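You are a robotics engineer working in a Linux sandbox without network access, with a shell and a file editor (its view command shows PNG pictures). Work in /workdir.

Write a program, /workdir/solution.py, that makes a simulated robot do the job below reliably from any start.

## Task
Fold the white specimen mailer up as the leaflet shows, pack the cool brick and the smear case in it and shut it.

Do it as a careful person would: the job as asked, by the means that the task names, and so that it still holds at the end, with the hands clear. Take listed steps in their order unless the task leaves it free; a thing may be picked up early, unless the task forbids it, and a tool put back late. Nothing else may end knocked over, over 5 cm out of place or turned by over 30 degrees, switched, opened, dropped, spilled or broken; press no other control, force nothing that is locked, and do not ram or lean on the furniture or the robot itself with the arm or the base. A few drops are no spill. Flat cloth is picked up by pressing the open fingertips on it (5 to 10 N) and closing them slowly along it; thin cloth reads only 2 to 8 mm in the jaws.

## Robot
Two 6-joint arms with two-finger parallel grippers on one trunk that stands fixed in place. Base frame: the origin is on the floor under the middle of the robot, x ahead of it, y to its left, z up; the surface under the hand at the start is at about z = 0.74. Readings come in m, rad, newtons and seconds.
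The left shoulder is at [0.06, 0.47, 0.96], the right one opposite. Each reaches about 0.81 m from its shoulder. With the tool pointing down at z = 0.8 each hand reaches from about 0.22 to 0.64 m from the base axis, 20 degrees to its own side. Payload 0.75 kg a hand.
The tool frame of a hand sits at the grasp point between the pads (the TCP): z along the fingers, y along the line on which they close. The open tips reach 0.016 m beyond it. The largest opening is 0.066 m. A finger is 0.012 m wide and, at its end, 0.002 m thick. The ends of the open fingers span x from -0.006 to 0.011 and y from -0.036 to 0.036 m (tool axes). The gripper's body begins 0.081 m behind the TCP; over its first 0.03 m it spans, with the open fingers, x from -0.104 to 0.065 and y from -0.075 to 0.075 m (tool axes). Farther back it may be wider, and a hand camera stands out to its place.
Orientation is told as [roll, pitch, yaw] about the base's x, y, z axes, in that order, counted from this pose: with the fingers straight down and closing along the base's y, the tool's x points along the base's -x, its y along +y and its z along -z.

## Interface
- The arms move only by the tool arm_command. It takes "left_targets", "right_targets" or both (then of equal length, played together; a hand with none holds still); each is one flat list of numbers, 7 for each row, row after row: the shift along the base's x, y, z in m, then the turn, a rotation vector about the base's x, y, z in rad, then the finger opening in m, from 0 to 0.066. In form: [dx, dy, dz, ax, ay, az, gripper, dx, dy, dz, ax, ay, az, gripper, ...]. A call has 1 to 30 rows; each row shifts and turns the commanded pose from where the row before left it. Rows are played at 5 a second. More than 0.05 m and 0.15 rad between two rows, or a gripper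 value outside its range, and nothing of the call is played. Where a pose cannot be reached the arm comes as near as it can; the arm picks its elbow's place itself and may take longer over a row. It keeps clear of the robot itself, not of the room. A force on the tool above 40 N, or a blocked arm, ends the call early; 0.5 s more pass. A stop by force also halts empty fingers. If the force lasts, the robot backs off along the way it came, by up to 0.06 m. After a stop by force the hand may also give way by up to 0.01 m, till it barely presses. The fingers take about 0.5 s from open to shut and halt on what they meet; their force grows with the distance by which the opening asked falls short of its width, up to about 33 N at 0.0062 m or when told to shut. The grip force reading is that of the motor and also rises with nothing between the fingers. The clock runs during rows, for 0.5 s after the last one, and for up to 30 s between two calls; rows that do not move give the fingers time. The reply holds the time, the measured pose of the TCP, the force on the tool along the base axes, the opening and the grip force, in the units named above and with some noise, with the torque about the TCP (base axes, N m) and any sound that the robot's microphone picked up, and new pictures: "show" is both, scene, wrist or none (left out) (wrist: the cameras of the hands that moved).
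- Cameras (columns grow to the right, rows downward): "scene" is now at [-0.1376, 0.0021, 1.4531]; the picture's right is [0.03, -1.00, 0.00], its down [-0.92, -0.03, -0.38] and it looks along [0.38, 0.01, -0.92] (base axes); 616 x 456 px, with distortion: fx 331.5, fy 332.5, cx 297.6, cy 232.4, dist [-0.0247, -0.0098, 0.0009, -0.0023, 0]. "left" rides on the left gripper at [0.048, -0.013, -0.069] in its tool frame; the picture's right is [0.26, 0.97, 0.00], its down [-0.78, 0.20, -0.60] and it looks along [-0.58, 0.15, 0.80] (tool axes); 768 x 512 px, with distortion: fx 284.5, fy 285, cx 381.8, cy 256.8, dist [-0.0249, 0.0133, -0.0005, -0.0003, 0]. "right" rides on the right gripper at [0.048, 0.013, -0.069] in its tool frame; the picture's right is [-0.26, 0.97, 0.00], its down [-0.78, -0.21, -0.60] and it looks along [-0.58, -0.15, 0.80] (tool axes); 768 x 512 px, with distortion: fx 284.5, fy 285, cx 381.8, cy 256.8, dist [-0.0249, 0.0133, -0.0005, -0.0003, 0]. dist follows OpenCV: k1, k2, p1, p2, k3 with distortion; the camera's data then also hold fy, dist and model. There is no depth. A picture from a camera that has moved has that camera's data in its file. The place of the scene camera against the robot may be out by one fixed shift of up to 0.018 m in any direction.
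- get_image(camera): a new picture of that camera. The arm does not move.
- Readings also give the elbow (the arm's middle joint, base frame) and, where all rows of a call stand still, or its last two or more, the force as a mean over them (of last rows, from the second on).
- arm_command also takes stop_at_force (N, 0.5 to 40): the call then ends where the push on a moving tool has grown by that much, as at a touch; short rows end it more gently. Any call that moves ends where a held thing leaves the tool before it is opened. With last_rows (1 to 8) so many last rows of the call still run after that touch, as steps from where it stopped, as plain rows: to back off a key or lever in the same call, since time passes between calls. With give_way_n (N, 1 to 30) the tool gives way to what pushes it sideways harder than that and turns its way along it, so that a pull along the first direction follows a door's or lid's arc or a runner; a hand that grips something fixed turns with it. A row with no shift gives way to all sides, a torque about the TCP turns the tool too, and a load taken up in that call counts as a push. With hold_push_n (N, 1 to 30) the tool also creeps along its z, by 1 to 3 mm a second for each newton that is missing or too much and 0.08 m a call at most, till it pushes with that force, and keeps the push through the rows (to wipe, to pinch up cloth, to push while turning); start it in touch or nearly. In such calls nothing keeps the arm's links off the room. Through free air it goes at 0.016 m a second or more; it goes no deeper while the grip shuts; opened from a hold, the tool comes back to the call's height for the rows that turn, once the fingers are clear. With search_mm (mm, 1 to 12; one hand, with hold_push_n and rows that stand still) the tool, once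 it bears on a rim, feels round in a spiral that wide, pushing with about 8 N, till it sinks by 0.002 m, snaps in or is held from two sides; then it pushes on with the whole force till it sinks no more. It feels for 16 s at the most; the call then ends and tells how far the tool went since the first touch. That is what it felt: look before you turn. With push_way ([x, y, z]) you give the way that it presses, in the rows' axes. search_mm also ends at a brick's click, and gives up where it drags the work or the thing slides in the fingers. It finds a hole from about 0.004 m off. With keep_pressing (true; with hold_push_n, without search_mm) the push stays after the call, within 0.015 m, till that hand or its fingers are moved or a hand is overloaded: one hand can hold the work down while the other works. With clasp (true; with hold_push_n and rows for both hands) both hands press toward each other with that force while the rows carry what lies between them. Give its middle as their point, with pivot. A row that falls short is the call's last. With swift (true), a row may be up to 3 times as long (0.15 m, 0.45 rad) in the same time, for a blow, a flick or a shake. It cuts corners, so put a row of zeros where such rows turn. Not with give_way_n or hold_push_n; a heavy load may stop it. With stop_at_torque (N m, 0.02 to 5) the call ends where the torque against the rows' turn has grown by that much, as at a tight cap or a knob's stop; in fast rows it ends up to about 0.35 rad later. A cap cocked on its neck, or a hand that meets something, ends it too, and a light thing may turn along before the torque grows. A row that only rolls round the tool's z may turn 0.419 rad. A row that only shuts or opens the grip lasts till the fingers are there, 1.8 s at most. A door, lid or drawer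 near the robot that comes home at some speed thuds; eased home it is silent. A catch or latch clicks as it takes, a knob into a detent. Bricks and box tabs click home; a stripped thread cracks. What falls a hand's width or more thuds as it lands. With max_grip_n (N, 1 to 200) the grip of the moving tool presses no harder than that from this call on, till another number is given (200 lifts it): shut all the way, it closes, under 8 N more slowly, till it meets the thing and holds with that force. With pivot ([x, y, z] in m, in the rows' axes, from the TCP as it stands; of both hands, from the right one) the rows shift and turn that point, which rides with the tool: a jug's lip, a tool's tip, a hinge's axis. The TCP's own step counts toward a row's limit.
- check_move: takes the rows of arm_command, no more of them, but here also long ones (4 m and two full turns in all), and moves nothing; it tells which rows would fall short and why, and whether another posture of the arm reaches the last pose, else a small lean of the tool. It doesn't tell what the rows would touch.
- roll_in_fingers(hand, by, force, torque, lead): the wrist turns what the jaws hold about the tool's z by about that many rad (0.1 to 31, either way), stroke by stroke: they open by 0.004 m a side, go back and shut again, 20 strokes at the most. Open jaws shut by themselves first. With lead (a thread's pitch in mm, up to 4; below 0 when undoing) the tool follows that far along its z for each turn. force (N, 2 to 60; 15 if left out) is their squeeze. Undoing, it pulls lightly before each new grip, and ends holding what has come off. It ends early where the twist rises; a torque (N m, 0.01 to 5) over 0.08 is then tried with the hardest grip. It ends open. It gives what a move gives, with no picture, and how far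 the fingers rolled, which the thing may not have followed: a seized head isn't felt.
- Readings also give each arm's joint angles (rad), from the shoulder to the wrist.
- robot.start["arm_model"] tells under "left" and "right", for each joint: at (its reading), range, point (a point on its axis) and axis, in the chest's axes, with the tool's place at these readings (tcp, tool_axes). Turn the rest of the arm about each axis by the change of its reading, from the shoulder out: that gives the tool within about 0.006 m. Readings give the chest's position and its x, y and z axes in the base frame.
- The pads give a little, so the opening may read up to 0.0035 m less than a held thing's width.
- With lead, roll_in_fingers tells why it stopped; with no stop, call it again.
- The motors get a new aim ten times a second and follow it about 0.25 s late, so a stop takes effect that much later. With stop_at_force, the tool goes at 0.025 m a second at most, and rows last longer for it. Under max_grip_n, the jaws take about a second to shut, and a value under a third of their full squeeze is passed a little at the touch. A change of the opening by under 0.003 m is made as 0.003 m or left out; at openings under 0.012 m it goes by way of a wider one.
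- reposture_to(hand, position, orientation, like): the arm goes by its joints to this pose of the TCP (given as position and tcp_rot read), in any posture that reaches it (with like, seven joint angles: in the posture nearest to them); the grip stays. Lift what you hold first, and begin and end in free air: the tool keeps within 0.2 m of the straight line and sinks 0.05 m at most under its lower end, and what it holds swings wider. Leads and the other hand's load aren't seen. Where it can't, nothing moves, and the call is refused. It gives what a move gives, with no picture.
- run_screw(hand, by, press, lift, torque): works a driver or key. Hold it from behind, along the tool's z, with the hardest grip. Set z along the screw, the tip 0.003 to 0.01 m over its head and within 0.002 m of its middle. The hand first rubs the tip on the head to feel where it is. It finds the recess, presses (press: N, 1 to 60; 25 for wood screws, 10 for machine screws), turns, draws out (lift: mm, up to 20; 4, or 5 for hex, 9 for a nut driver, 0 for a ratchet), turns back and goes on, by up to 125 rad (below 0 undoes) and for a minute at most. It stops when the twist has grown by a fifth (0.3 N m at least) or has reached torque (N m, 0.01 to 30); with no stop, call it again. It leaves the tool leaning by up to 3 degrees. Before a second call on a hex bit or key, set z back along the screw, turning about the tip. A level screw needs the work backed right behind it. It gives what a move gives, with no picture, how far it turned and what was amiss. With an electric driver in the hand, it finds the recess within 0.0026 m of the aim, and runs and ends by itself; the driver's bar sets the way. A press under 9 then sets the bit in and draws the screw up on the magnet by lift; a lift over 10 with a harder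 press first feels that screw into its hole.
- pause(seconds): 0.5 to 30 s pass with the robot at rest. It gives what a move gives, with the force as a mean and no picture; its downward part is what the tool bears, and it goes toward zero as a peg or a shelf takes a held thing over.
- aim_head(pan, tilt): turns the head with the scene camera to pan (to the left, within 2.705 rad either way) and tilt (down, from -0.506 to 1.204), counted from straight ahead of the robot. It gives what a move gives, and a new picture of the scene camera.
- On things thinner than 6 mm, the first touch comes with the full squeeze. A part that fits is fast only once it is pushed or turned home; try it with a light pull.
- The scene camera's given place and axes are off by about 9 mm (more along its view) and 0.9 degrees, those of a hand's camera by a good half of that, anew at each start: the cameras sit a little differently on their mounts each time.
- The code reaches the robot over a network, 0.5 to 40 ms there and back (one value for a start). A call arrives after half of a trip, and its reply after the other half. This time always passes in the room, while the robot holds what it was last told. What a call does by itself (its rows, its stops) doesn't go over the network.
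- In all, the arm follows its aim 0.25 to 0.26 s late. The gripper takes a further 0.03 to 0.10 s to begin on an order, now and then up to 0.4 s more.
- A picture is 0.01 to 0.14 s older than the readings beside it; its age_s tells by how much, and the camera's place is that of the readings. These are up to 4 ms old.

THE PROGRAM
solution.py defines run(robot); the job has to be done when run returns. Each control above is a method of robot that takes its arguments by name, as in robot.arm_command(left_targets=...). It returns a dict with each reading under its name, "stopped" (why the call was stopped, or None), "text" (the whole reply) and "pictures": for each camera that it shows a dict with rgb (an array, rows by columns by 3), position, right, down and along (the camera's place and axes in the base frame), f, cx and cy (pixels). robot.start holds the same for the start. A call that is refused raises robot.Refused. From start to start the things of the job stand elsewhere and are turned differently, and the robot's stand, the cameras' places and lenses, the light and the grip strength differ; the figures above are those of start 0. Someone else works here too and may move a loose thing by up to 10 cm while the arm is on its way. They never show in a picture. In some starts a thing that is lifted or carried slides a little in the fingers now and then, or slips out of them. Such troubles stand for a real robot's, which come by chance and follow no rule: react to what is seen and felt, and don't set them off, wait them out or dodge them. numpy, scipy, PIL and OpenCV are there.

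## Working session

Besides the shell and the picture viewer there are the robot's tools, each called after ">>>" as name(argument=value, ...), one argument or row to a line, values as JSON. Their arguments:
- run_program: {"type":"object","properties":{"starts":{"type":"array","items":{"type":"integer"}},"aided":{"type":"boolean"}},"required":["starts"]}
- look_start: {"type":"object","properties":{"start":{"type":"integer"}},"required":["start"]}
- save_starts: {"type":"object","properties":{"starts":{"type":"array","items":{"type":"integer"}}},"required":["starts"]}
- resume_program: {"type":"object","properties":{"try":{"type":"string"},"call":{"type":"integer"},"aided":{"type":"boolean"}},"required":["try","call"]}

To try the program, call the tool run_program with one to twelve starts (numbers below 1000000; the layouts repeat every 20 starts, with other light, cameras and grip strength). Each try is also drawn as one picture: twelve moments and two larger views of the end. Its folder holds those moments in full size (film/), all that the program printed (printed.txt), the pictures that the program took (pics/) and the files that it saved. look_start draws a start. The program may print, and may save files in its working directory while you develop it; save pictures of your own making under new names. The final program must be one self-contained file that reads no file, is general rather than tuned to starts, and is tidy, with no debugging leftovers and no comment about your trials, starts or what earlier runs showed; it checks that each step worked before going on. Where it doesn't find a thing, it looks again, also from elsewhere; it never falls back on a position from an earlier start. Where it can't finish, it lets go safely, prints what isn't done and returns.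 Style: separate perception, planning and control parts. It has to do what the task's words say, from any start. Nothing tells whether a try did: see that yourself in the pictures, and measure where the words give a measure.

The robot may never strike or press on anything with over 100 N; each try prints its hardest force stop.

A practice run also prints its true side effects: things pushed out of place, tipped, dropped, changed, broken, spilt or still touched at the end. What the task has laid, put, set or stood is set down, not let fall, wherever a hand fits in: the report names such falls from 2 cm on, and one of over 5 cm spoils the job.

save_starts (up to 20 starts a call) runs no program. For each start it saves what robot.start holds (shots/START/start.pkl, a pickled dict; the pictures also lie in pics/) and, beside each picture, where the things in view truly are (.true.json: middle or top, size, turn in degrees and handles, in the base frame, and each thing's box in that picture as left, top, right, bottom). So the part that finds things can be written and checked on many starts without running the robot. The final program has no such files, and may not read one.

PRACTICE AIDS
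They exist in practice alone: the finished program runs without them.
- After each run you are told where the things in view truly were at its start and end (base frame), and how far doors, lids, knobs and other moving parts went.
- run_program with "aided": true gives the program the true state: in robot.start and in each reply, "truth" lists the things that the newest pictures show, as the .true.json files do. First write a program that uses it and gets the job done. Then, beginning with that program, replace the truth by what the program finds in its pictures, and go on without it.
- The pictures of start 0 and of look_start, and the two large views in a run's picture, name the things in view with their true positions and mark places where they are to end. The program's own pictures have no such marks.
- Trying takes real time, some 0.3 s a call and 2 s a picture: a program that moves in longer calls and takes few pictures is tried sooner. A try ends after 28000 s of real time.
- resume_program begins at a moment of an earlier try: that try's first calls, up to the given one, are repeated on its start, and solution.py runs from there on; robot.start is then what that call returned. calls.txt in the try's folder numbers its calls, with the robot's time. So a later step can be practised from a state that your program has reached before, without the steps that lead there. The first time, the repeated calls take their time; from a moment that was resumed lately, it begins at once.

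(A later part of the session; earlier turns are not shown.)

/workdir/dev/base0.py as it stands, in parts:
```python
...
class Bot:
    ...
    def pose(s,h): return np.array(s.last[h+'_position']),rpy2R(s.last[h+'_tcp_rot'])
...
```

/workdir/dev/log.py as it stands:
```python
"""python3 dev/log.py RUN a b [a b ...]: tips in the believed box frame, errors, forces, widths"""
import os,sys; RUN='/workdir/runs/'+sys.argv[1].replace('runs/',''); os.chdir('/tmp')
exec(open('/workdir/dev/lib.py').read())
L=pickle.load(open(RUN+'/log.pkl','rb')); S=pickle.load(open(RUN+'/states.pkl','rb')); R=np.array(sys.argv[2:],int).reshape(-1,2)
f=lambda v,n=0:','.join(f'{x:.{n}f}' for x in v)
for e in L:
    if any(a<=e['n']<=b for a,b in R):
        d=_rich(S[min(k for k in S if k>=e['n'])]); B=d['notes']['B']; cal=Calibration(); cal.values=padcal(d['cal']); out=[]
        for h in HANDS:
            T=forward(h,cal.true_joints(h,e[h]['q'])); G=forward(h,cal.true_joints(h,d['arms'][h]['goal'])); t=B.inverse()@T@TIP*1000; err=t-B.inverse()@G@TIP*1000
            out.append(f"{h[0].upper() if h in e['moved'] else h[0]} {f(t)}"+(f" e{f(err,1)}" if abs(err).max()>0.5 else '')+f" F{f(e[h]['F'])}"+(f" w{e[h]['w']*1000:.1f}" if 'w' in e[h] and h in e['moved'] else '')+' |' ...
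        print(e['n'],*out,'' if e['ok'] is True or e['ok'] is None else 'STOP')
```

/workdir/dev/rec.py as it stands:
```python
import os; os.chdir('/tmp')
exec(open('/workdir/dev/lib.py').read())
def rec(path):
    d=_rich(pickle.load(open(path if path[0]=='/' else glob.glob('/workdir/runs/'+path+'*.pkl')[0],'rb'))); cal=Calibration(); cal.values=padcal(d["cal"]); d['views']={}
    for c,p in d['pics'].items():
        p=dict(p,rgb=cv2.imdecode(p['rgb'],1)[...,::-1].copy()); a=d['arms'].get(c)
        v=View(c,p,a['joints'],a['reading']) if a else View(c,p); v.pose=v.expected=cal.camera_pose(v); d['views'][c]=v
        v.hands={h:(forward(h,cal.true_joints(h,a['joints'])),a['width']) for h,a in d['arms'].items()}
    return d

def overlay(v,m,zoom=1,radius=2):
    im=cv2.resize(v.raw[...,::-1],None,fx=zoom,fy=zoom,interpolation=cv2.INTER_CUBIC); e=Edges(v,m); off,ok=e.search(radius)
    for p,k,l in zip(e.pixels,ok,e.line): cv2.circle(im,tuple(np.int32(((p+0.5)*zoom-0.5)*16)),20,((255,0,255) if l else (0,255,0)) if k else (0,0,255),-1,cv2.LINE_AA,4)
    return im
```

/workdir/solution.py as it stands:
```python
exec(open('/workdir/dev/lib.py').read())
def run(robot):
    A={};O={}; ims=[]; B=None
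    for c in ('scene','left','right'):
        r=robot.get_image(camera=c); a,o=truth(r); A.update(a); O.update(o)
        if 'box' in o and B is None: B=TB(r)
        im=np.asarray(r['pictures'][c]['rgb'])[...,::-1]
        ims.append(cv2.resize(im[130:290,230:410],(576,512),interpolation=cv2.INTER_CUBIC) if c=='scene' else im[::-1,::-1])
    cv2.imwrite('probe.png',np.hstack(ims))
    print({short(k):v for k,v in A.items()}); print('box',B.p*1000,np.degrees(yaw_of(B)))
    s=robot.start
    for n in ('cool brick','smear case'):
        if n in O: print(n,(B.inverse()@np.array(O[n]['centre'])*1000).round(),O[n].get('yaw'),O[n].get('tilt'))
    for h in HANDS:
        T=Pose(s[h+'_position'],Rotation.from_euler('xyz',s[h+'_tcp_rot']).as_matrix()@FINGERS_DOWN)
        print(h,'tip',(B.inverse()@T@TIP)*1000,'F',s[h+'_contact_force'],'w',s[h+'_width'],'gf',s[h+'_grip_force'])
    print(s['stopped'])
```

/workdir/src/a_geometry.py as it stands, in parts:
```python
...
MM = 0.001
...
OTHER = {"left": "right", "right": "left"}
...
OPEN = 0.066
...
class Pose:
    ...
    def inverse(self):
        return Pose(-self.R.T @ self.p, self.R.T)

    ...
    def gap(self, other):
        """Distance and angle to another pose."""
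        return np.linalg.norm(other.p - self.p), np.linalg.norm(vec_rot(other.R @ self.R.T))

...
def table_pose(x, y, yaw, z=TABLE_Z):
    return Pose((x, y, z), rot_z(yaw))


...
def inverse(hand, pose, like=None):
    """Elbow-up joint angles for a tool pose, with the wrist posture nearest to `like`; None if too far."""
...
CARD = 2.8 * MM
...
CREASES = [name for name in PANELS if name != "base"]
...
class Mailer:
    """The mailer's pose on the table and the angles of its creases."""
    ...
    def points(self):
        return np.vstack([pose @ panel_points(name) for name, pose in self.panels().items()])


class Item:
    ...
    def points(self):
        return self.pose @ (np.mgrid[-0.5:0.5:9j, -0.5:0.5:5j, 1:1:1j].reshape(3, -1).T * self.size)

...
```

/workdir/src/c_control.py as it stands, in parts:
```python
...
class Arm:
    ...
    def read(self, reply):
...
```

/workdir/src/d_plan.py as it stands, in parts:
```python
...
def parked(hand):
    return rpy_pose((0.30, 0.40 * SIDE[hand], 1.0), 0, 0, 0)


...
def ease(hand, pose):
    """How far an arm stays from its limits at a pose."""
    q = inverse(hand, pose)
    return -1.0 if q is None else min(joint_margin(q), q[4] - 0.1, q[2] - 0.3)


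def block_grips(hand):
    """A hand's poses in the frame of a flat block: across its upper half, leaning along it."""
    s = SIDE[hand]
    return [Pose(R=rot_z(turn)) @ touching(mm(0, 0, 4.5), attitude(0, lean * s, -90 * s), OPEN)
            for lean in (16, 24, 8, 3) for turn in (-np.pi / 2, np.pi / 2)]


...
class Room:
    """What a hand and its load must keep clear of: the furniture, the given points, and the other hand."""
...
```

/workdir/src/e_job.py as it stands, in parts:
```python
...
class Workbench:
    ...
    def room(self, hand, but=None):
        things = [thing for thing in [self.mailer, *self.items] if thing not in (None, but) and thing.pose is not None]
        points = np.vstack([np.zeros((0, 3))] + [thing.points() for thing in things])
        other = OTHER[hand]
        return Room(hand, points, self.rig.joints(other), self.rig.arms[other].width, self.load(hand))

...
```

>>> resume_program(
  try="094_start212",
  call=497,
  aided=true,
)

```text
start 212: the program ran to its end; ended at 1163 s after 3 calls; force stops 0; side effects: none; picture: runs/110_start212/film.png
truly, at the start (base frame, m): white specimen mailer middle [0.336, 0.004, 0.741], turned -88.0 degrees; cool brick middle [0.305, 0.377, 0.748], turned -115.0 degrees; white specimen mailer inside top [0.34, 0.004, 0.743], turned -88.0 degrees; smear case middle [0.434, -0.285, 0.748], turned 118.0 degrees; white specimen mailer left inner wall middle [0.328, 0.196, 0.741], turned to 0.0 degrees (shut 90.0, open 0.0); white specimen mailer left wall top middle [0.329, 0.164, 0.741], turned to 0.0 degrees (shut 90.0, open 0.0); white specimen mailer left outer wall middle [0.331, 0.131, 0.741], turned to -0.0 degrees (shut 90.0, open 0.0); white specimen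 mailer left back ear middle [0.415, 0.127, 0.741], turned to 0.0 degrees (shut 90.0, open 0.0); white specimen mailer left front ear middle [0.247, 0.12, 0.741], turned to -0.0 degrees (shut 90.0, open 0.0); white specimen mailer left lid wing middle [0.502, 0.119, 0.741], turned to 0.0 degrees (shut 90.0, open 0.0); white specimen mailer right front ear middle [0.257, -0.119, 0.741], turned to -0.0 degrees (shut 90.0, open 0.0); white specimen mailer right outer wall middle [0.341, -0.123, 0.741], turned to -0.0 degrees (shut 90.0, open 0.0); white specimen mailer back wall middle [0.421, 0.008, 0.741], turned to -0.0 degrees (shut 90.0, open 0.0); white specimen mailer front wall middle [0.251, 0.001, 0.741], turned to 0.0 degrees (shut 90.0, open 0.0); white specimen mailer right wall top middle [0.342, -0.156, 0.741], turned to 0.0 degrees (shut 90.0, open 0.0); white specimen mailer right inner wall middle [0.344, -0.187, 0.741], turned to 0.0 degrees (shut 90.0, open 0.0)
truly, at the end (base frame, m): white specimen mailer middle [0.403, -0.003, 0.741], turned -91.0 degrees; cool brick middle [0.402, -0.007, 0.751], turned -91.0 degrees; white specimen mailer inside top [0.407, -0.003, 0.743], turned -91.0 degrees; smear case middle [0.4, -0.003, 0.768], turned -94.0 degrees; white specimen mailer right wall top middle [0.401, -0.098, 0.799], turned to 92.5 degrees (shut 90.0, open 0.0); white specimen mailer right front ear middle [0.369, -0.097, 0.769], turned to 89.5 degrees (shut 90.0, open 0.0); white specimen mailer right inner wall middle [0.401, -0.094, 0.771], turned to 86.8 degrees (shut 90.0, open 0.0); white specimen mailer right outer wall middle [0.401, -0.101, 0.771], turned to 89.5 degrees (shut 90.0, open 0.0); white specimen mailer right back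 ear middle [0.433, -0.098, 0.769], turned to 89.5 degrees (shut 90.0, open 0.0); white specimen mailer front wall middle [0.346, -0.002, 0.77], turned to 89.4 degrees (shut 90.0, open 0.0); white specimen mailer right lid wing middle [0.488, -0.112, 0.847], turned to 1.3 degrees (shut 90.0, open 0.0); white specimen mailer left wall top middle [0.404, 0.093, 0.799], turned to 93.5 degrees (shut 90.0, open 0.0); white specimen mailer back wall middle [0.459, -0.003, 0.771], turned to 89.3 degrees (shut 90.0, open 0.0); white specimen mailer lid middle [0.489, -0.004, 0.846], turned to -31.9 degrees (shut 90.0, open 0.0); white specimen mailer left front ear middle [0.372, 0.093, 0.769], turned to 89.5 degrees (shut 90.0, open 0.0); white specimen mailer left lid wing middle [0.491, 0.104, 0.847], turned to -0.0 degrees (shut 90.0, open 0.0)
truly, parts that move: white specimen mailer left inner wall turns from 90 (shut) to 0 (open) degrees: 0 at the start, 0 to 85.8 on the way, 85.8 at the end; white specimen mailer left wall top turns from 90 (shut) to 0 (open) degrees: 0 at the start, 0 to 93.5 on the way, 93.5 at the end; white specimen mailer left outer wall turns from 90 (shut) to 0 (open) degrees: -0 at the start, -0 to 89.5 on the way, 89.5 at the end; white specimen mailer left back ear turns from 90 (shut) to 0 (open) degrees: 0 at the start, 0 to 0 on the way, 0 at the end; white specimen mailer left front ear turns from 90 (shut) to 0 (open) degrees: -0 at the start, -0 to 89.5 on the way, 89.5 at the end; white specimen mailer left lid wing turns from 90 (shut) to 0 (open) degrees: 0 at the start, 0 to 0 on the way, -0 at the end; white specimen mailer right front ear turns from 90 (shut) to 0 (open) degrees: -0 at the start, -0 to 89.5 on the way, 89.5 at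 the end; white specimen mailer right outer wall turns from 90 (shut) to 0 (open) degrees: -0 at the start, -0 to 89.5 on the way, 89.5 at the end
{'RT': 92.5, 'RI': 86.8, 'RO': 89.5, 'front': 89.4, 'RW': 1.3, 'LT': 93.5, 'back': 89.3, 'lid': -31.9, 'LFE': 89.5, 'LW': -0.0, 'LO': 89.5, 'LI': 85.8, 'RBE': 89.5, 'RFE': 89.5}
box [402.6  -2.6 740. ] -0.8085685765796311
cool brick [-1. -4. 11.] -91.0 0
smear case [-3. -0. 28.] -94.0 0
left tip [-64.05 139.34 171.36] F [3.0, -3.2, -1.5] w 0.066 gf 0.1
right tip [-47.12 -95.84  81.28] F [-1.6, -2.5, 1.8] w 0.0337 gf 0.1
None
```

>>> resume_program(
  try="094_start212",
  call=510,
  aided=true,
)

```text
start 212: the program ran to its end; ended at 1180 s after 3 calls; force stops 0; side effects: none; picture: runs/111_start212/film.png
truly, at the start (base frame, m): white specimen mailer middle [0.336, 0.004, 0.741], turned -88.0 degrees; cool brick middle [0.305, 0.377, 0.748], turned -115.0 degrees; white specimen mailer inside top [0.34, 0.004, 0.743], turned -88.0 degrees; smear case middle [0.434, -0.285, 0.748], turned 118.0 degrees; white specimen mailer left inner wall middle [0.328, 0.196, 0.741], turned to 0.0 degrees (shut 90.0, open 0.0); white specimen mailer left wall top middle [0.329, 0.164, 0.741], turned to 0.0 degrees (shut 90.0, open 0.0); white specimen mailer left outer wall middle [0.331, 0.131, 0.741], turned to -0.0 degrees (shut 90.0, open 0.0); white specimen mailer left back ear middle [0.415, 0.127, 0.741], turned to 0.0 degrees (shut 90.0, open 0.0); white specimen mailer left front ear middle [0.247, 0.12, 0.741], turned to -0.0 degrees (shut 90.0, open 0.0); white specimen mailer left lid wing middle [0.502, 0.119, 0.741], turned to 0.0 degrees (shut 90.0, open 0.0); white specimen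 mailer right front ear middle [0.257, -0.119, 0.741], turned to -0.0 degrees (shut 90.0, open 0.0); white specimen mailer right outer wall middle [0.341, -0.123, 0.741], turned to -0.0 degrees (shut 90.0, open 0.0); white specimen mailer back wall middle [0.421, 0.008, 0.741], turned to -0.0 degrees (shut 90.0, open 0.0); white specimen mailer front wall middle [0.251, 0.001, 0.741], turned to 0.0 degrees (shut 90.0, open 0.0); white specimen mailer right wall top middle [0.342, -0.156, 0.741], turned to 0.0 degrees (shut 90.0, open 0.0); white specimen mailer right inner wall middle [0.344, -0.187, 0.741], turned to 0.0 degrees (shut 90.0, open 0.0)
truly, at the end (base frame, m): white specimen mailer middle [0.393, 0.002, 0.741], turned -91.0 degrees; cool brick middle [0.392, -0.003, 0.751], turned -91.0 degrees; white specimen mailer inside top [0.397, 0.002, 0.743], turned -91.0 degrees; smear case middle [0.39, 0.0, 0.768], turned -94.0 degrees; white specimen mailer left wall top middle [0.394, 0.097, 0.799], turned to 93.5 degrees (shut 90.0, open 0.0); white specimen mailer left front ear middle [0.362, 0.097, 0.769], turned to 89.5 degrees (shut 90.0, open 0.0); white specimen mailer left outer wall middle [0.394, 0.1, 0.771], turned to 89.5 degrees (shut 90.0, open 0.0); white specimen mailer left inner wall middle [0.394, 0.093, 0.771], turned to 85.8 degrees (shut 90.0, open 0.0); white specimen mailer left back ear middle [0.426, 0.096, 0.769], turned to 89.5 degrees (shut 90.0, open 0.0); white specimen mailer front wall middle [0.336, 0.003, 0.77], turned to 89.4 degrees (shut 90.0, open 0.0); white specimen mailer left lid wing middle [0.482, 0.108, 0.847], turned to -0.0 degrees (shut 90.0, open 0.0); white specimen mailer right wall top middle [0.391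, -0.094, 0.799], turned to 91.6 degrees (shut 90.0, open 0.0); white specimen mailer back wall middle [0.449, 0.001, 0.771], turned to 89.3 degrees (shut 90.0, open 0.0); white specimen mailer lid middle [0.479, 0.0, 0.846], turned to -31.9 degrees (shut 90.0, open 0.0); white specimen mailer right front ear middle [0.359, -0.093, 0.769], turned to 89.5 degrees (shut 90.0, open 0.0); white specimen mailer right lid wing middle [0.478, -0.108, 0.847], turned to 1.3 degrees (shut 90.0, open 0.0)
truly, parts that move: white specimen mailer left inner wall turns from 90 (shut) to 0 (open) degrees: 0 at the start, 0 to 85.8 on the way, 85.8 at the end; white specimen mailer left wall top turns from 90 (shut) to 0 (open) degrees: 0 at the start, 0 to 93.5 on the way, 93.5 at the end; white specimen mailer left outer wall turns from 90 (shut) to 0 (open) degrees: -0 at the start, -0 to 89.5 on the way, 89.5 at the end; white specimen mailer left back ear turns from 90 (shut) to 0 (open) degrees: 0 at the start, 0 to 89.5 on the way, 89.5 at the end; white specimen mailer left front ear turns from 90 (shut) to 0 (open) degrees: -0 at the start, -0 to 89.5 on the way, 89.5 at the end; white specimen mailer left lid wing turns from 90 (shut) to 0 (open) degrees: 0 at the start, 0 to 0 on the way, -0 at the end; white specimen mailer right front ear turns from 90 (shut) to 0 (open) degrees: -0 at the start, -0 to 89.5 on the way, 89.5 at the end; white specimen mailer right outer wall turns from 90 (shut) to 0 (open) degrees: -0 at the start, -0 to 89.9 on the way, 89.5 at the end
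{'LT': 93.5, 'LFE': 89.5, 'LO': 89.5, 'LI': 85.8, 'LBE': 89.5, 'front': 89.4, 'LW': -0.0, 'RT': 91.6, 'back': 89.3, 'lid': -31.9, 'RFE': 89.5, 'RW': 1.3}
box [392.61   1.95 740.  ] -0.9126657326799934
cool brick [-1. -5. 11.] -91.0 0
smear case [-3. -2. 28.] -94.0 0
left tip [-48.08  93.81  79.78] F [-2.0, 3.4, 0.2] w 0.034 gf 0.1
right tip [ -66.28 -141.81  173.47] F [3.0, 3.5, 0.1] w 0.0656 gf 0.1
None
```

```bash
cd /workdir && python3 dev/log.py 094_start212 497 512 | cut -c1-200
```

```text
497 l -64,140,173 F3,-2,-1 | R -48,-95,82 F-2,-2,2 w33.7 | 
499 l -64,140,173 F4,-3,-1 | R -22,-95,32 F-2,-3,2 w33.7 | 
500 l -64,140,173 F4,-3,-1 | R -22,-94,32 F-2,-3,1 w8.5 | 
501 l -48,138,173 F3,-3,-1 | R -20,-95,32 e2.3,-0.3,0.3 F3,3,-2 w8.5 | 
502 l -48,138,173 F4,-3,-1 | R -20,-94,32 e-0.1,1.1,0.1 F-2,-5,2 w8.5 | 
503 l -48,138,173 F3,-3,-1 | R -20,-94,32 e-0.4,1.1,-0.1 F-0,-0,-0 w29.6 | 
504 l -48,138,173 F4,-3,-1 | R -46,-96,80 F3,3,-3 w29.6 | 
505 l -48,138,173 F4,-3,-1 | R -66,-139,174 F3,3,-0 w65.6 | 
509 L -50,95,80 F-0,4,0 w34.0 | r -68,-141,174 F2,3,-1 | 
511 L -22,95,33 F-2,4,2 w34.0 | r -68,-141,174 F4,2,-1 | 
512 L -22,95,33 F-2,3,2 w8.5 | r -68,-141,174 F3,3,-1 | 
```

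```bash
cd /workdir && grep -E -A2 "not in the jaws" runs/*/printed.txt | cut -c1-330
```

```text
runs/079_start16/printed.txt:@716 pack cool brick: #718 1mm 0°; <722 lslip>Setback while trying to pack the cool brick: the cool brick is not in the jaws
runs/079_start16/printed.txt- #727 398 2 -1° front=89 back=90 lid=-38 c0.79;
runs/079_start16/printed.txt-@727 pack cool brick AGAIN: #732 2mm 9°; #739 398 1 -1° c0.79;Setback while trying to pack the cool brick: the mailer was moved
--
runs/082_start15/printed.txt:@64 set smear case aside: #66 2mm 2°;Setback while trying to set the smear case aside: the smear case is not in the jaws
runs/082_start15/printed.txt-
runs/082_start15/printed.txt-@70 set smear case aside AGAIN: #75 1mm 2°; z -1.8, #86 3mm 0°;
--
runs/094_start201/printed.txt:@475 pack cool brick: #477 3mm 1°;Setback while trying to pack the cool brick: the cool brick is not in the jaws
runs/094_start201/printed.txt- #485 400 -3 -0° front=89 back=90 lid=-29;
runs/094_start201/printed.txt-@485 pack cool brick AGAIN: #490 2mm 2°; z -0.6, #497 4mm 0°; #504 400 -3 0°; z -1.0, #513 2mm 0°; #517 400 -3 -0° front=89 back=90 lid=-30;
--
runs/094_start213/printed.txt:@67 set smear case aside: #69 3mm 8°;Setback while trying to set the smear case aside: the smear case is not in the jaws
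runs/094_start213/printed.txt-
runs/094_start213/printed.txt-@73 set smear case aside AGAIN: #78 2mm 0°; z -3.2, #90 2mm 0°;
--
runs/095_start300/printed.txt:Setback while trying to pack the cool brick: the cool brick is not in the jaws
runs/095_start300/printed.txt:Setback while trying to pack the smear case: the smear case is not in the jaws
runs/095_start300/printed.txt-The mailer is folded, packed and shut.
--
runs/095_start302/printed.txt:Setback while trying to set the cool brick aside: the cool brick is not in the jaws
runs/095_start302/printed.txt-Not done: could not fold the back wall up, nor what comes after it.
```

```bash
cd /workdir && cat dev/log.py; python3 dev/log.py 079_start16 717 724 | cut -c1-200; echo; python3 dev/log.py 082_start15 65 80 | cut -c1-200; echo; python3 dev/log.py 094_start201 476 503 | cut -c1-200; echo; python3 dev/log.py 094_start213 68 84 | cut -c1-200
```

```text
"""python3 dev/log.py RUN a b [a b ...]: tips in the believed box frame, errors, forces, widths"""
import os,sys; RUN='/workdir/runs/'+sys.argv[1].replace('runs/',''); os.chdir('/tmp')
exec(open('/workdir/dev/lib.py').read())
L=pickle.load(open(RUN+'/log.pkl','rb')); S=pickle.load(open(RUN+'/states.pkl','rb')); R=np.array(sys.argv[2:],int).reshape(-1,2)
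f=lambda v,n=0:','.join(f'{x:.{n}f}' for x in v)
for e in L:
    if any(a<=e['n']<=b for a,b in R):
        d=_rich(S[min(k for k in S if k>=e['n'])]); B=d['notes']['B']; cal=Calibration(); cal.values=padcal(d['cal']); out=[]
        for h in HANDS:
            T=forward(h,cal.true_joints(h,e[h]['q'])); G=forward(h,cal.true_joints(h,d['arms'][h]['goal'])); t=B.inverse()@T@TIP*1000; err=t-B.inverse()@G@TIP*1000
            out.append(f"{h[0].upper() if h in e['moved'] else h[0]} {f(t)}"+(f" e{f(err,1)}" if abs(err).max()>0.5 else '')+f" F{f(e[h]['F'])}"+(f" w{e[h]['w']*1000:.1f}" if 'w' in e[h] and h in e['moved'] else '')+' |')
        print(e['n'],*out,'' if e['ok'] is True or e['ok'] is None else 'STOP')
717 L -34,418,86 F-4,1,0 w66.0 | r -62,-137,174 F3,3,-1 | 
719 L -45,438,32 F2,-0,1 w66.0 | r -62,-137,174 F3,2,-1 | 
720 L -45,436,5 e-0.6,-1.1,-1.8 F-4,1,1 w66.0 | r -62,-137,174 F3,3,-0 | 
721 L -45,436,5 e-0.2,-1.1,-1.8 F-3,1,2 w51.7 | r -62,-137,174 F3,3,-1 | 
722 L -47,436,89 e-1.7,0.4,-3.3 F1,0,2 w32.3 | r -61,-138,174 e1.5,-0.8,-0.9 F0,-0,0 | STOP
723 L -45,436,92 F0,-1,-2 w16.3 | R -63,-137,174 F2,2,-3 w66.0 | 
724 L -63,140,177 F1,-1,-3 w66.0 | r -63,-137,174 F2,2,-2 | 

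65 l -185,432,86 F0,-0,-2 | R 147,-231,86 F-3,-2,2 w65.9 | 
67 l -185,432,86 F-0,0,-3 | R 169,-240,32 F1,0,2 w65.9 | 
68 l -185,432,86 F1,1,-4 | R 171,-240,5 F-2,-1,2 w65.9 | 
69 l -185,432,86 F0,-0,-3 | R 173,-238,5 F-1,-1,1 w0.0 | 
70 l -185,432,86 F1,-0,-3 | R 157,-233,79 F1,0,-3 w0.0 | 
71 l -185,432,86 F0,0,-4 | R 116,-356,242 F4,2,1 w65.9 | 
72 L -220,372,244 F1,1,-3 w65.5 | r 116,-356,242 F4,1,-0 | 
74 l -220,372,244 F0,0,-2 | R 145,-297,87 F1,0,2 w65.9 | 
76 l -220,372,244 F0,0,-2 | R 166,-305,31 F0,1,2 w65.9 | 
77 l -220,372,244 F0,-0,-2 | R 166,-306,4 e-0.0,-0.7,-1.2 F0,1,2 w65.9 | 
78 l -220,372,244 F1,-0,-2 | R 166,-307,4 e0.4,-1.1,-1.3 F0,0,2 w39.2 | 
79 l -220,372,244 F1,-0,-2 | R 167,-307,39 F-0,-0,-3 w39.2 | 
80 l -220,372,244 F1,0,-2 | R 190,-365,37 F-4,-1,0 w39.2 | 

476 L -100,370,86 F3,-2,-2 w65.5 | r -60,-136,176 F3,2,-2 | 
478 L -79,367,30 F0,0,2 w65.5 | r -60,-136,176 F3,3,-0 | 
479 L -81,366,3 e-1.3,-0.7,-1.4 F-0,-0,3 w65.5 | r -60,-136,176 F3,3,-1 | 
480 L -82,367,2 F0,0,1 w0.0 | r -60,-136,176 F3,3,-1 | 
481 L -84,367,80 F1,1,-3 w0.0 | r -60,-136,176 F3,2,-0 | 
482 L -65,140,174 F-2,2,0 w65.5 | r -60,-136,176 F2,3,-1 | 
486 L -106,404,241 F4,-1,0 w65.5 | r -60,-136,176 F3,3,-1 | 
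487 l -106,404,241 e-0.4,0.5,0.2 F2,-2,-0 | R -104,-397,243 F4,2,0 w65.9 | 
489 L -148,427,98 F2,-0,1 w0.0 | r -104,-397,243 F3,1,1 | 
491 L -148,403,23 F1,1,2 w0.0 | r -104,-397,243 F4,1,0 | 
492 L -149,403,16 e-0.8,0.1,-0.6 F-2,-1,28 w0.0 | r -104,-397,243 F4,1,0 | 
493 L -147,402,17 e1.2,-0.9,0.2 F-3,1,9 w0.0 | r -104,-397,243 F3,1,1 | 
494 L -87,402,16 e1.4,0.0,-0.2 F-6,0,13 w0.0 | r -104,-397,243 F3,2,0 | 
495 L -87,402,41 F-0,0,-3 w0.0 | r -104,-397,243 F3,1,1 | 
496 L -114,408,84 F2,-1,-3 w65.7 | r -104,-397,243 F3,1,2 | 
498 L -83,403,32 F1,-0,2 w65.7 | r -104,-397,243 F2,1,0 | 
499 L -85,404,3 e-1.4,1.3,-1.9 F-1,0,2 w65.7 | r -104,-397,243 F3,1,0 | 
500 L -86,403,2 e-1.9,0.9,-2.4 F-2,1,3 w51.5 | r -104,-397,243 F3,1,0 | 
501 L -82,400,90 F0,-1,-4 w51.5 | r -104,-397,243 F4,1,0 | 
502 l -82,400,90 F-0,0,-4 | R -64,-141,177 F-1,-2,1 w65.9 | 

68 l 161,371,85 F-1,1,-3 | R 15,-321,86 F-4,-2,1 w66.0 | 
70 l 161,371,85 F-0,-0,-2 | R 40,-312,31 F2,0,2 w66.0 | 
71 l 161,371,85 F0,0,-2 | R 41,-313,8 e0.9,0.1,2.0 F1,1,2 w66.0 | 
72 l 161,371,85 F-0,0,-3 | R 39,-313,4 F-0,-0,1 w0.4 | 
73 l 161,371,85 F-0,1,-3 | R 25,-322,81 F6,2,-2 w0.4 | 
74 l 161,371,85 F-0,0,-2 | R -231,-375,243 F4,2,0 w66.0 | 
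75 L 93,356,243 F-1,-0,-3 w65.5 | r -232,-375,243 F3,2,1 | 
77 l 93,356,243 F1,0,-3 | R -75,-309,85 F-4,-2,0 w66.0 | 
79 l 93,356,243 F1,-0,-2 | R -51,-297,32 F1,0,1 w66.0 | 
80 l 93,356,243 F2,1,-3 | R -53,-298,5 e-0.2,0.2,-0.9 F1,1,2 w66.0 | 
81 l 93,356,243 F1,-0,-2 | R -53,-298,4 e-0.8,0.3,-2.2 F0,0,2 w39.3 | 
82 l 93,356,243 F-0,-1,-3 | R -55,-298,40 F-0,-0,-3 w39.3 | 
83 l 93,356,243 F-0,-0,-2 | R -190,-436,35 F4,0,-4 w39.3 | 
84 l 93,356,243 F1,0,-2 | R -190,-437,12 F2,0,1 w39.3 | 
```

>>> resume_program(
  try="079_start16",
  call=724,
  aided=true,
)

```text
start 16: the program ran to its end; ended at 1844 s after 3 calls; force stops 1, the hardest at 40 N; side effects: post brick was dropped, not set down; cool brick was let fall 9 cm into its place; picture: runs/112_start16/film.png
truly, at the start (base frame, m): white specimen mailer middle [0.357, -0.165, 0.741], turned -99.0 degrees; cool brick middle [0.434, 0.214, 0.748], turned -1.0 degrees; white specimen mailer inside top [0.361, -0.166, 0.743], turned -99.0 degrees; smear case middle [0.419, -0.454, 0.748], turned 26.0 degrees; white specimen mailer left inner wall middle [0.386, 0.024, 0.741], turned to 0.0 degrees (shut 90.0, open 0.0); white specimen mailer left wall top middle [0.381, -0.007, 0.741], turned to 0.0 degrees (shut 90.0, open 0.0); white specimen mailer left outer wall middle [0.376, -0.039, 0.741], turned to -0.0 degrees (shut 90.0, open 0.0); white specimen mailer left front ear middle [0.292, -0.034, 0.741], turned to -0.0 degrees (shut 90.0, open 0.0); white specimen mailer right inner wall middle [0.329, -0.355, 0.741], turned to 0.0 degrees (shut 90.0, open 0.0); white specimen mailer right wall top middle [0.333, -0.324, 0.741], turned to 0.0 degrees (shut 90.0,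 open 0.0); white specimen mailer right back ear middle [0.422, -0.297, 0.741], turned to 0.0 degrees (shut 90.0, open 0.0); white specimen mailer left back ear middle [0.458, -0.06, 0.741], turned to 0.0 degrees (shut 90.0, open 0.0); white specimen mailer right outer wall middle [0.338, -0.292, 0.741], turned to -0.0 degrees (shut 90.0, open 0.0); white specimen mailer right lid wing middle [0.509, -0.298, 0.741], turned to 0.0 degrees (shut 90.0, open 0.0); white specimen mailer right front ear middle [0.256, -0.271, 0.741], turned to -0.0 degrees (shut 90.0, open 0.0); white specimen mailer front wall middle [0.273, -0.153, 0.741], turned to 0.0 degrees (shut 90.0, open 0.0)
truly, at the end (base frame, m): white specimen mailer middle [0.402, 0.0, 0.741], turned -91.0 degrees; cool brick middle [0.366, 0.438, 0.748], turned -65.0 degrees; white specimen mailer inside top [0.406, 0.0, 0.743], turned -91.0 degrees; smear case middle [0.419, -0.454, 0.748], turned 26.0 degrees; white specimen mailer right wall top middle [0.4, -0.095, 0.8], turned to 75.3 degrees (shut 90.0, open 0.0); white specimen mailer left wall top middle [0.404, 0.095, 0.799], turned to 91.3 degrees (shut 90.0, open 0.0); white specimen mailer right front ear middle [0.368, -0.094, 0.769], turned to 89.5 degrees (shut 90.0, open 0.0); white specimen mailer left front ear middle [0.372, 0.096, 0.769], turned to 89.5 degrees (shut 90.0, open 0.0); white specimen mailer left lid wing middle [0.496, 0.106, 0.844], turned to -0.1 degrees (shut 90.0, open 0.0); white specimen mailer right lid wing middle [0.491, -0.11, 0.844], turned to 1.1 degrees (shut 90.0, open 0.0); white specimen mailer right outer wall middle [0.4, -0.098, 0.771], turned to 89.7 degrees (shut 90.0, open 0.0); white specimen mailer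 right inner wall middle [0.4, -0.091, 0.773], turned to 103.7 degrees (shut 90.0, open 0.0); white specimen mailer left outer wall middle [0.404, 0.099, 0.771], turned to 89.5 degrees (shut 90.0, open 0.0); white specimen mailer left inner wall middle [0.404, 0.091, 0.771], turned to 88.0 degrees (shut 90.0, open 0.0); white specimen mailer right back ear middle [0.432, -0.096, 0.77], turned to 89.5 degrees (shut 90.0, open 0.0); white specimen mailer left back ear middle [0.436, 0.094, 0.77], turned to 89.5 degrees (shut 90.0, open 0.0)
truly, parts that move: white specimen mailer left inner wall turns from 90 (shut) to 0 (open) degrees: 0 at the start, 0 to 109.1 on the way, 88 at the end; white specimen mailer left wall top turns from 90 (shut) to 0 (open) degrees: 0 at the start, -0.3 to 92.4 on the way, 91.3 at the end; white specimen mailer left outer wall turns from 90 (shut) to 0 (open) degrees: -0 at the start, -4.4 to 90.5 on the way, 89.5 at the end; white specimen mailer left front ear turns from 90 (shut) to 0 (open) degrees: -0 at the start, -27.3 to 152.1 on the way, 89.5 at the end; white specimen mailer right inner wall turns from 90 (shut) to 0 (open) degrees: 0 at the start, -0.1 to 119 on the way, 103.7 at the end; white specimen mailer right wall top turns from 90 (shut) to 0 (open) degrees: 0 at the start, 0 to 79.5 on the way, 75.3 at the end; white specimen mailer right back ear turns from 90 (shut) to 0 (open) degrees: 0 at the start, -71.5 to 157.1 on the way, 89.5 at the end; white specimen mailer left back ear turns from 90 (shut) to 0 (open) degrees: 0 at the start, -71.5 to 154.9 on the way, 89.5 at the end
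{'RT': 75.3, 'LT': 91.3, 'LFE': 89.5, 'LW': -0.1, 'RW': 1.1, 'RO': 89.7, 'RI': 103.7, 'LO': 89.5, 'LI': 88.0, 'RBE': 89.5, 'LBE': 89.5, 'front': 89.3, 'RFE': 89.5}
box [402.12  -0.03 740.  ] -1.1312527313877987
cool brick [-45. 437.   8.] -65.0 0
smear case [  26. -454.    8.] 26.0 0
left tip [-57.35 134.13 183.  ] F [0.1, -1.1, -2.8] w 0.0656 gf 0.0
right tip [ -58.52 -136.69  182.23] F [3.3, 2.6, -0.6] w 0.066 gf 0.2
None
```

```bash
cd /workdir && sed -n '/^class Item/,/^def /p' src/a_geometry.py; grep -n "^CARD\|^[A-Z_]* *=" src/a_geometry.py | head -50; cat > /tmp/t1.py <<'E'
exec(open('/workdir/dev/rec.py').read())
A={c:90.0 for c in CREASES}; A.update(lid=-32,tuck=0,**{'left wing':0,'right wing':0})
m=Mailer(table_pose(0.405,0,0),A)
for hand in ('left',):
  o=OTHER[hand]; room=Room(hand,m.points(),inverse(o,parked(o)),OPEN)
  for name,w,level in (('brick',0.060,CARD),('case',0.048,CARD),('case',0.048,CARD+0.016)):
    for v in (0,20,-20,35):
      for yaw in (0,8,20):
        out=[]
        for u in (-20,-15,-10,-5,0,5,10,15):
            P=m.pose@table_pose(u*MM,v*MM,np.radians(90+yaw),level)
            out.append(max(room.gap(inverse(hand,P@g),w) for g in block_grips(hand) if ease(hand,P@g)>0.13)*1000)
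        print(name,round(level*1000),v,yaw,np.round(out))
E
python3 /tmp/t1.py
```

```text
class Item:
    """A flat block to be packed; the x axis of its pose runs along its length."""

    def __init__(self, name, colour, size):
        self.name, self.colour, self.size = name, colour, size
        self.pose = None       # where it lies, if that is known
        self.hand = None       # the hand that carries it
        self.grip = None       # that hand's pose in the item's frame

    def points(self):
        return self.pose @ (np.mgrid[-0.5:0.5:9j, -0.5:0.5:5j, 1:1:1j].reshape(3, -1).T * self.size)

    def solid(self):
        """The carried item as a part of the hand."""
        corners = self.grip.inverse() @ (np.mgrid[-0.5:0.5:2j, -0.5:0.5:2j, 0:1:2j].reshape(3, -1).T * self.size)
        return Solid(*corners[:, :, None] / MM)
17:MM = 0.001
18:HANDS = ("left", "right")
19:SIDE = {"left": 1, "right": -1}
20:OTHER = {"left": "right", "right": "left"}
21:TABLE_Z = 0.74
24:OPEN = 0.066
25:TIP = np.array([3.5 * MM, 0, 16.5 * MM])
122:FINGERS_DOWN = np.diag([-1.0, 1.0, -1.0])
124:JOINT_RANGE = np.array([[-3.054, 3.054], [-1.815, 1.221], [0.035, 3.106],
249:CARD = 2.8 * MM
300:PANELS = blank_panels()
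301:CREASES = [name for name in PANELS if name != "base"]
brick 3 0 0 [ -8. -13. -12.  -7.  -3.  -7. -12. -15.]
brick 3 0 8 [ -8. -12. -10.  -6.  -5.  -5. -10. -14.]
brick 3 0 20 [ -9. -12. -11.  -6.  -3.  -7.  -6. -10.]
brick 3 20 0 [ -8. -13. -12.  -7.  -3.  -7. -12. -15.]
brick 3 20 8 [ -7. -12. -12.  -8.  -4.  -5. -10. -14.]
brick 3 20 20 [ -9. -12. -11.  -8.  -5.  -6.  -6. -10.]
brick 3 -20 0 [ -8. -13. -11.  -7.  -4.  -8. -13. -16.]
brick 3 -20 8 [ -7. -12. -13.  -9.  -5.  -5. -10. -14.]
brick 3 -20 20 [ -8. -11. -14. -10.  -7.  -6.  -5. -10.]
brick 3 35 0 [ -8. -13. -12.  -7.  -3.  -7. -12. -15.]
brick 3 35 8 [ -8. -12. -11.  -7.  -5.  -5. -10. -14.]
brick 3 35 20 [ -8. -13. -10.  -7.  -5.  -7.  -7. -10.]
case 3 0 0 [-13. -11.  -6.  -2.   2.  -2.  -7. -11.]
case 3 0 8 [-12.  -9.  -7.  -4.  -0.   0.  -4.  -9.]
case 3 0 20 [-12.  -9.  -5.  -1.  -0.  -2.  -2.  -5.]
case 3 20 0 [-14. -11.  -6.  -2.   2.  -2.  -6. -11.]
case 3 20 8 [-12. -10.  -7.  -3.   0.   0.  -4.  -9.]
case 3 20 20 [-13. -12.  -7.  -4.  -1.  -2.  -3.  -5.]
case 3 -20 0 [-14. -10.  -6.  -2.   1.  -3.  -8. -12.]
case 3 -20 8 [-13. -12.  -8.  -4.   1.   0.  -4.  -9.]
case 3 -20 20 [-13. -12. -10.  -6.  -2.  -1.  -1.  -5.]
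case 3 35 0 [-14. -11.  -6.  -2.   2.  -2.  -6. -11.]
case 3 35 8 [-13. -10.  -6.  -2.   0.   0.  -4.  -9.]
case 3 35 20 [-12. -10.  -5.  -3.  -1.  -2.  -3.  -5.]
case 19 0 0 [-8. -4.  1.  5.  9.  5.  1. -4.]
case 19 0 8 [-6. -3. -0.  3.  7.  7.  3. -2.]
case 19 0 20 [-6. -2.  2.  6.  6.  5.  5.  1.]
case 19 20 0 [-8. -4.  1.  5.  9.  5.  1. -4.]
case 19 20 8 [-8. -3.  1.  4.  7.  7.  3. -2.]
case 19 20 20 [-7. -4. -1.  3.  6.  4.  4.  1.]
case 19 -20 0 [-7. -3.  1.  5.  8.  4.  0. -5.]
case 19 -20 8 [-9. -4. -1.  3.  8.  7.  3. -2.]
case 19 -20 20 [-9. -5. -1.  1.  4.  6.  5.  1.]
case 19 35 0 [-8. -4.  1.  5.  9.  5.  1. -4.]
case 19 35 8 [-8. -3.  1.  5.  7.  7.  3. -2.]
case 19 35 20 [-7. -3.  0.  5.  5.  5.  4.  1.]
```

```bash
cd /workdir && ls && wc -l src/*.py && cp -r src snaps/s082 && cat dev/build.py
```

```text
dev
pics
runs
shots
snaps
solution.py
src
src_old1
start0
   366 src/a_geometry.py
   267 src/b_perception.py
   293 src/b_track.py
   236 src/c_control.py
   252 src/d_plan.py
   333 src/e_job.py
   576 src/f_fold.py
   102 src/g_job.py
  2425 total
"""python3 dev/build.py [out]: joins src into one self-contained file"""
import glob,re,sys
text=''.join(open(f).read() for f in sorted(glob.glob('/workdir/src/[a-g]_*.py')))
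text=text.replace('    def note(self, *args):\n        pass\n\n','')
text=re.sub(r'^ *self\.note\(.*\)\n','',text,flags=re.M)
text=re.sub(r'\n{4,}','\n\n\n',text)
assert 'note(' not in text
compile(text,'solution.py','exec')
open(sys.argv[1] if len(sys.argv)>1 else '/workdir/solution.py','w').write(text)
print(len(text.split('\n')),'lines; longest',max(map(len,text.split('\n'))))
```

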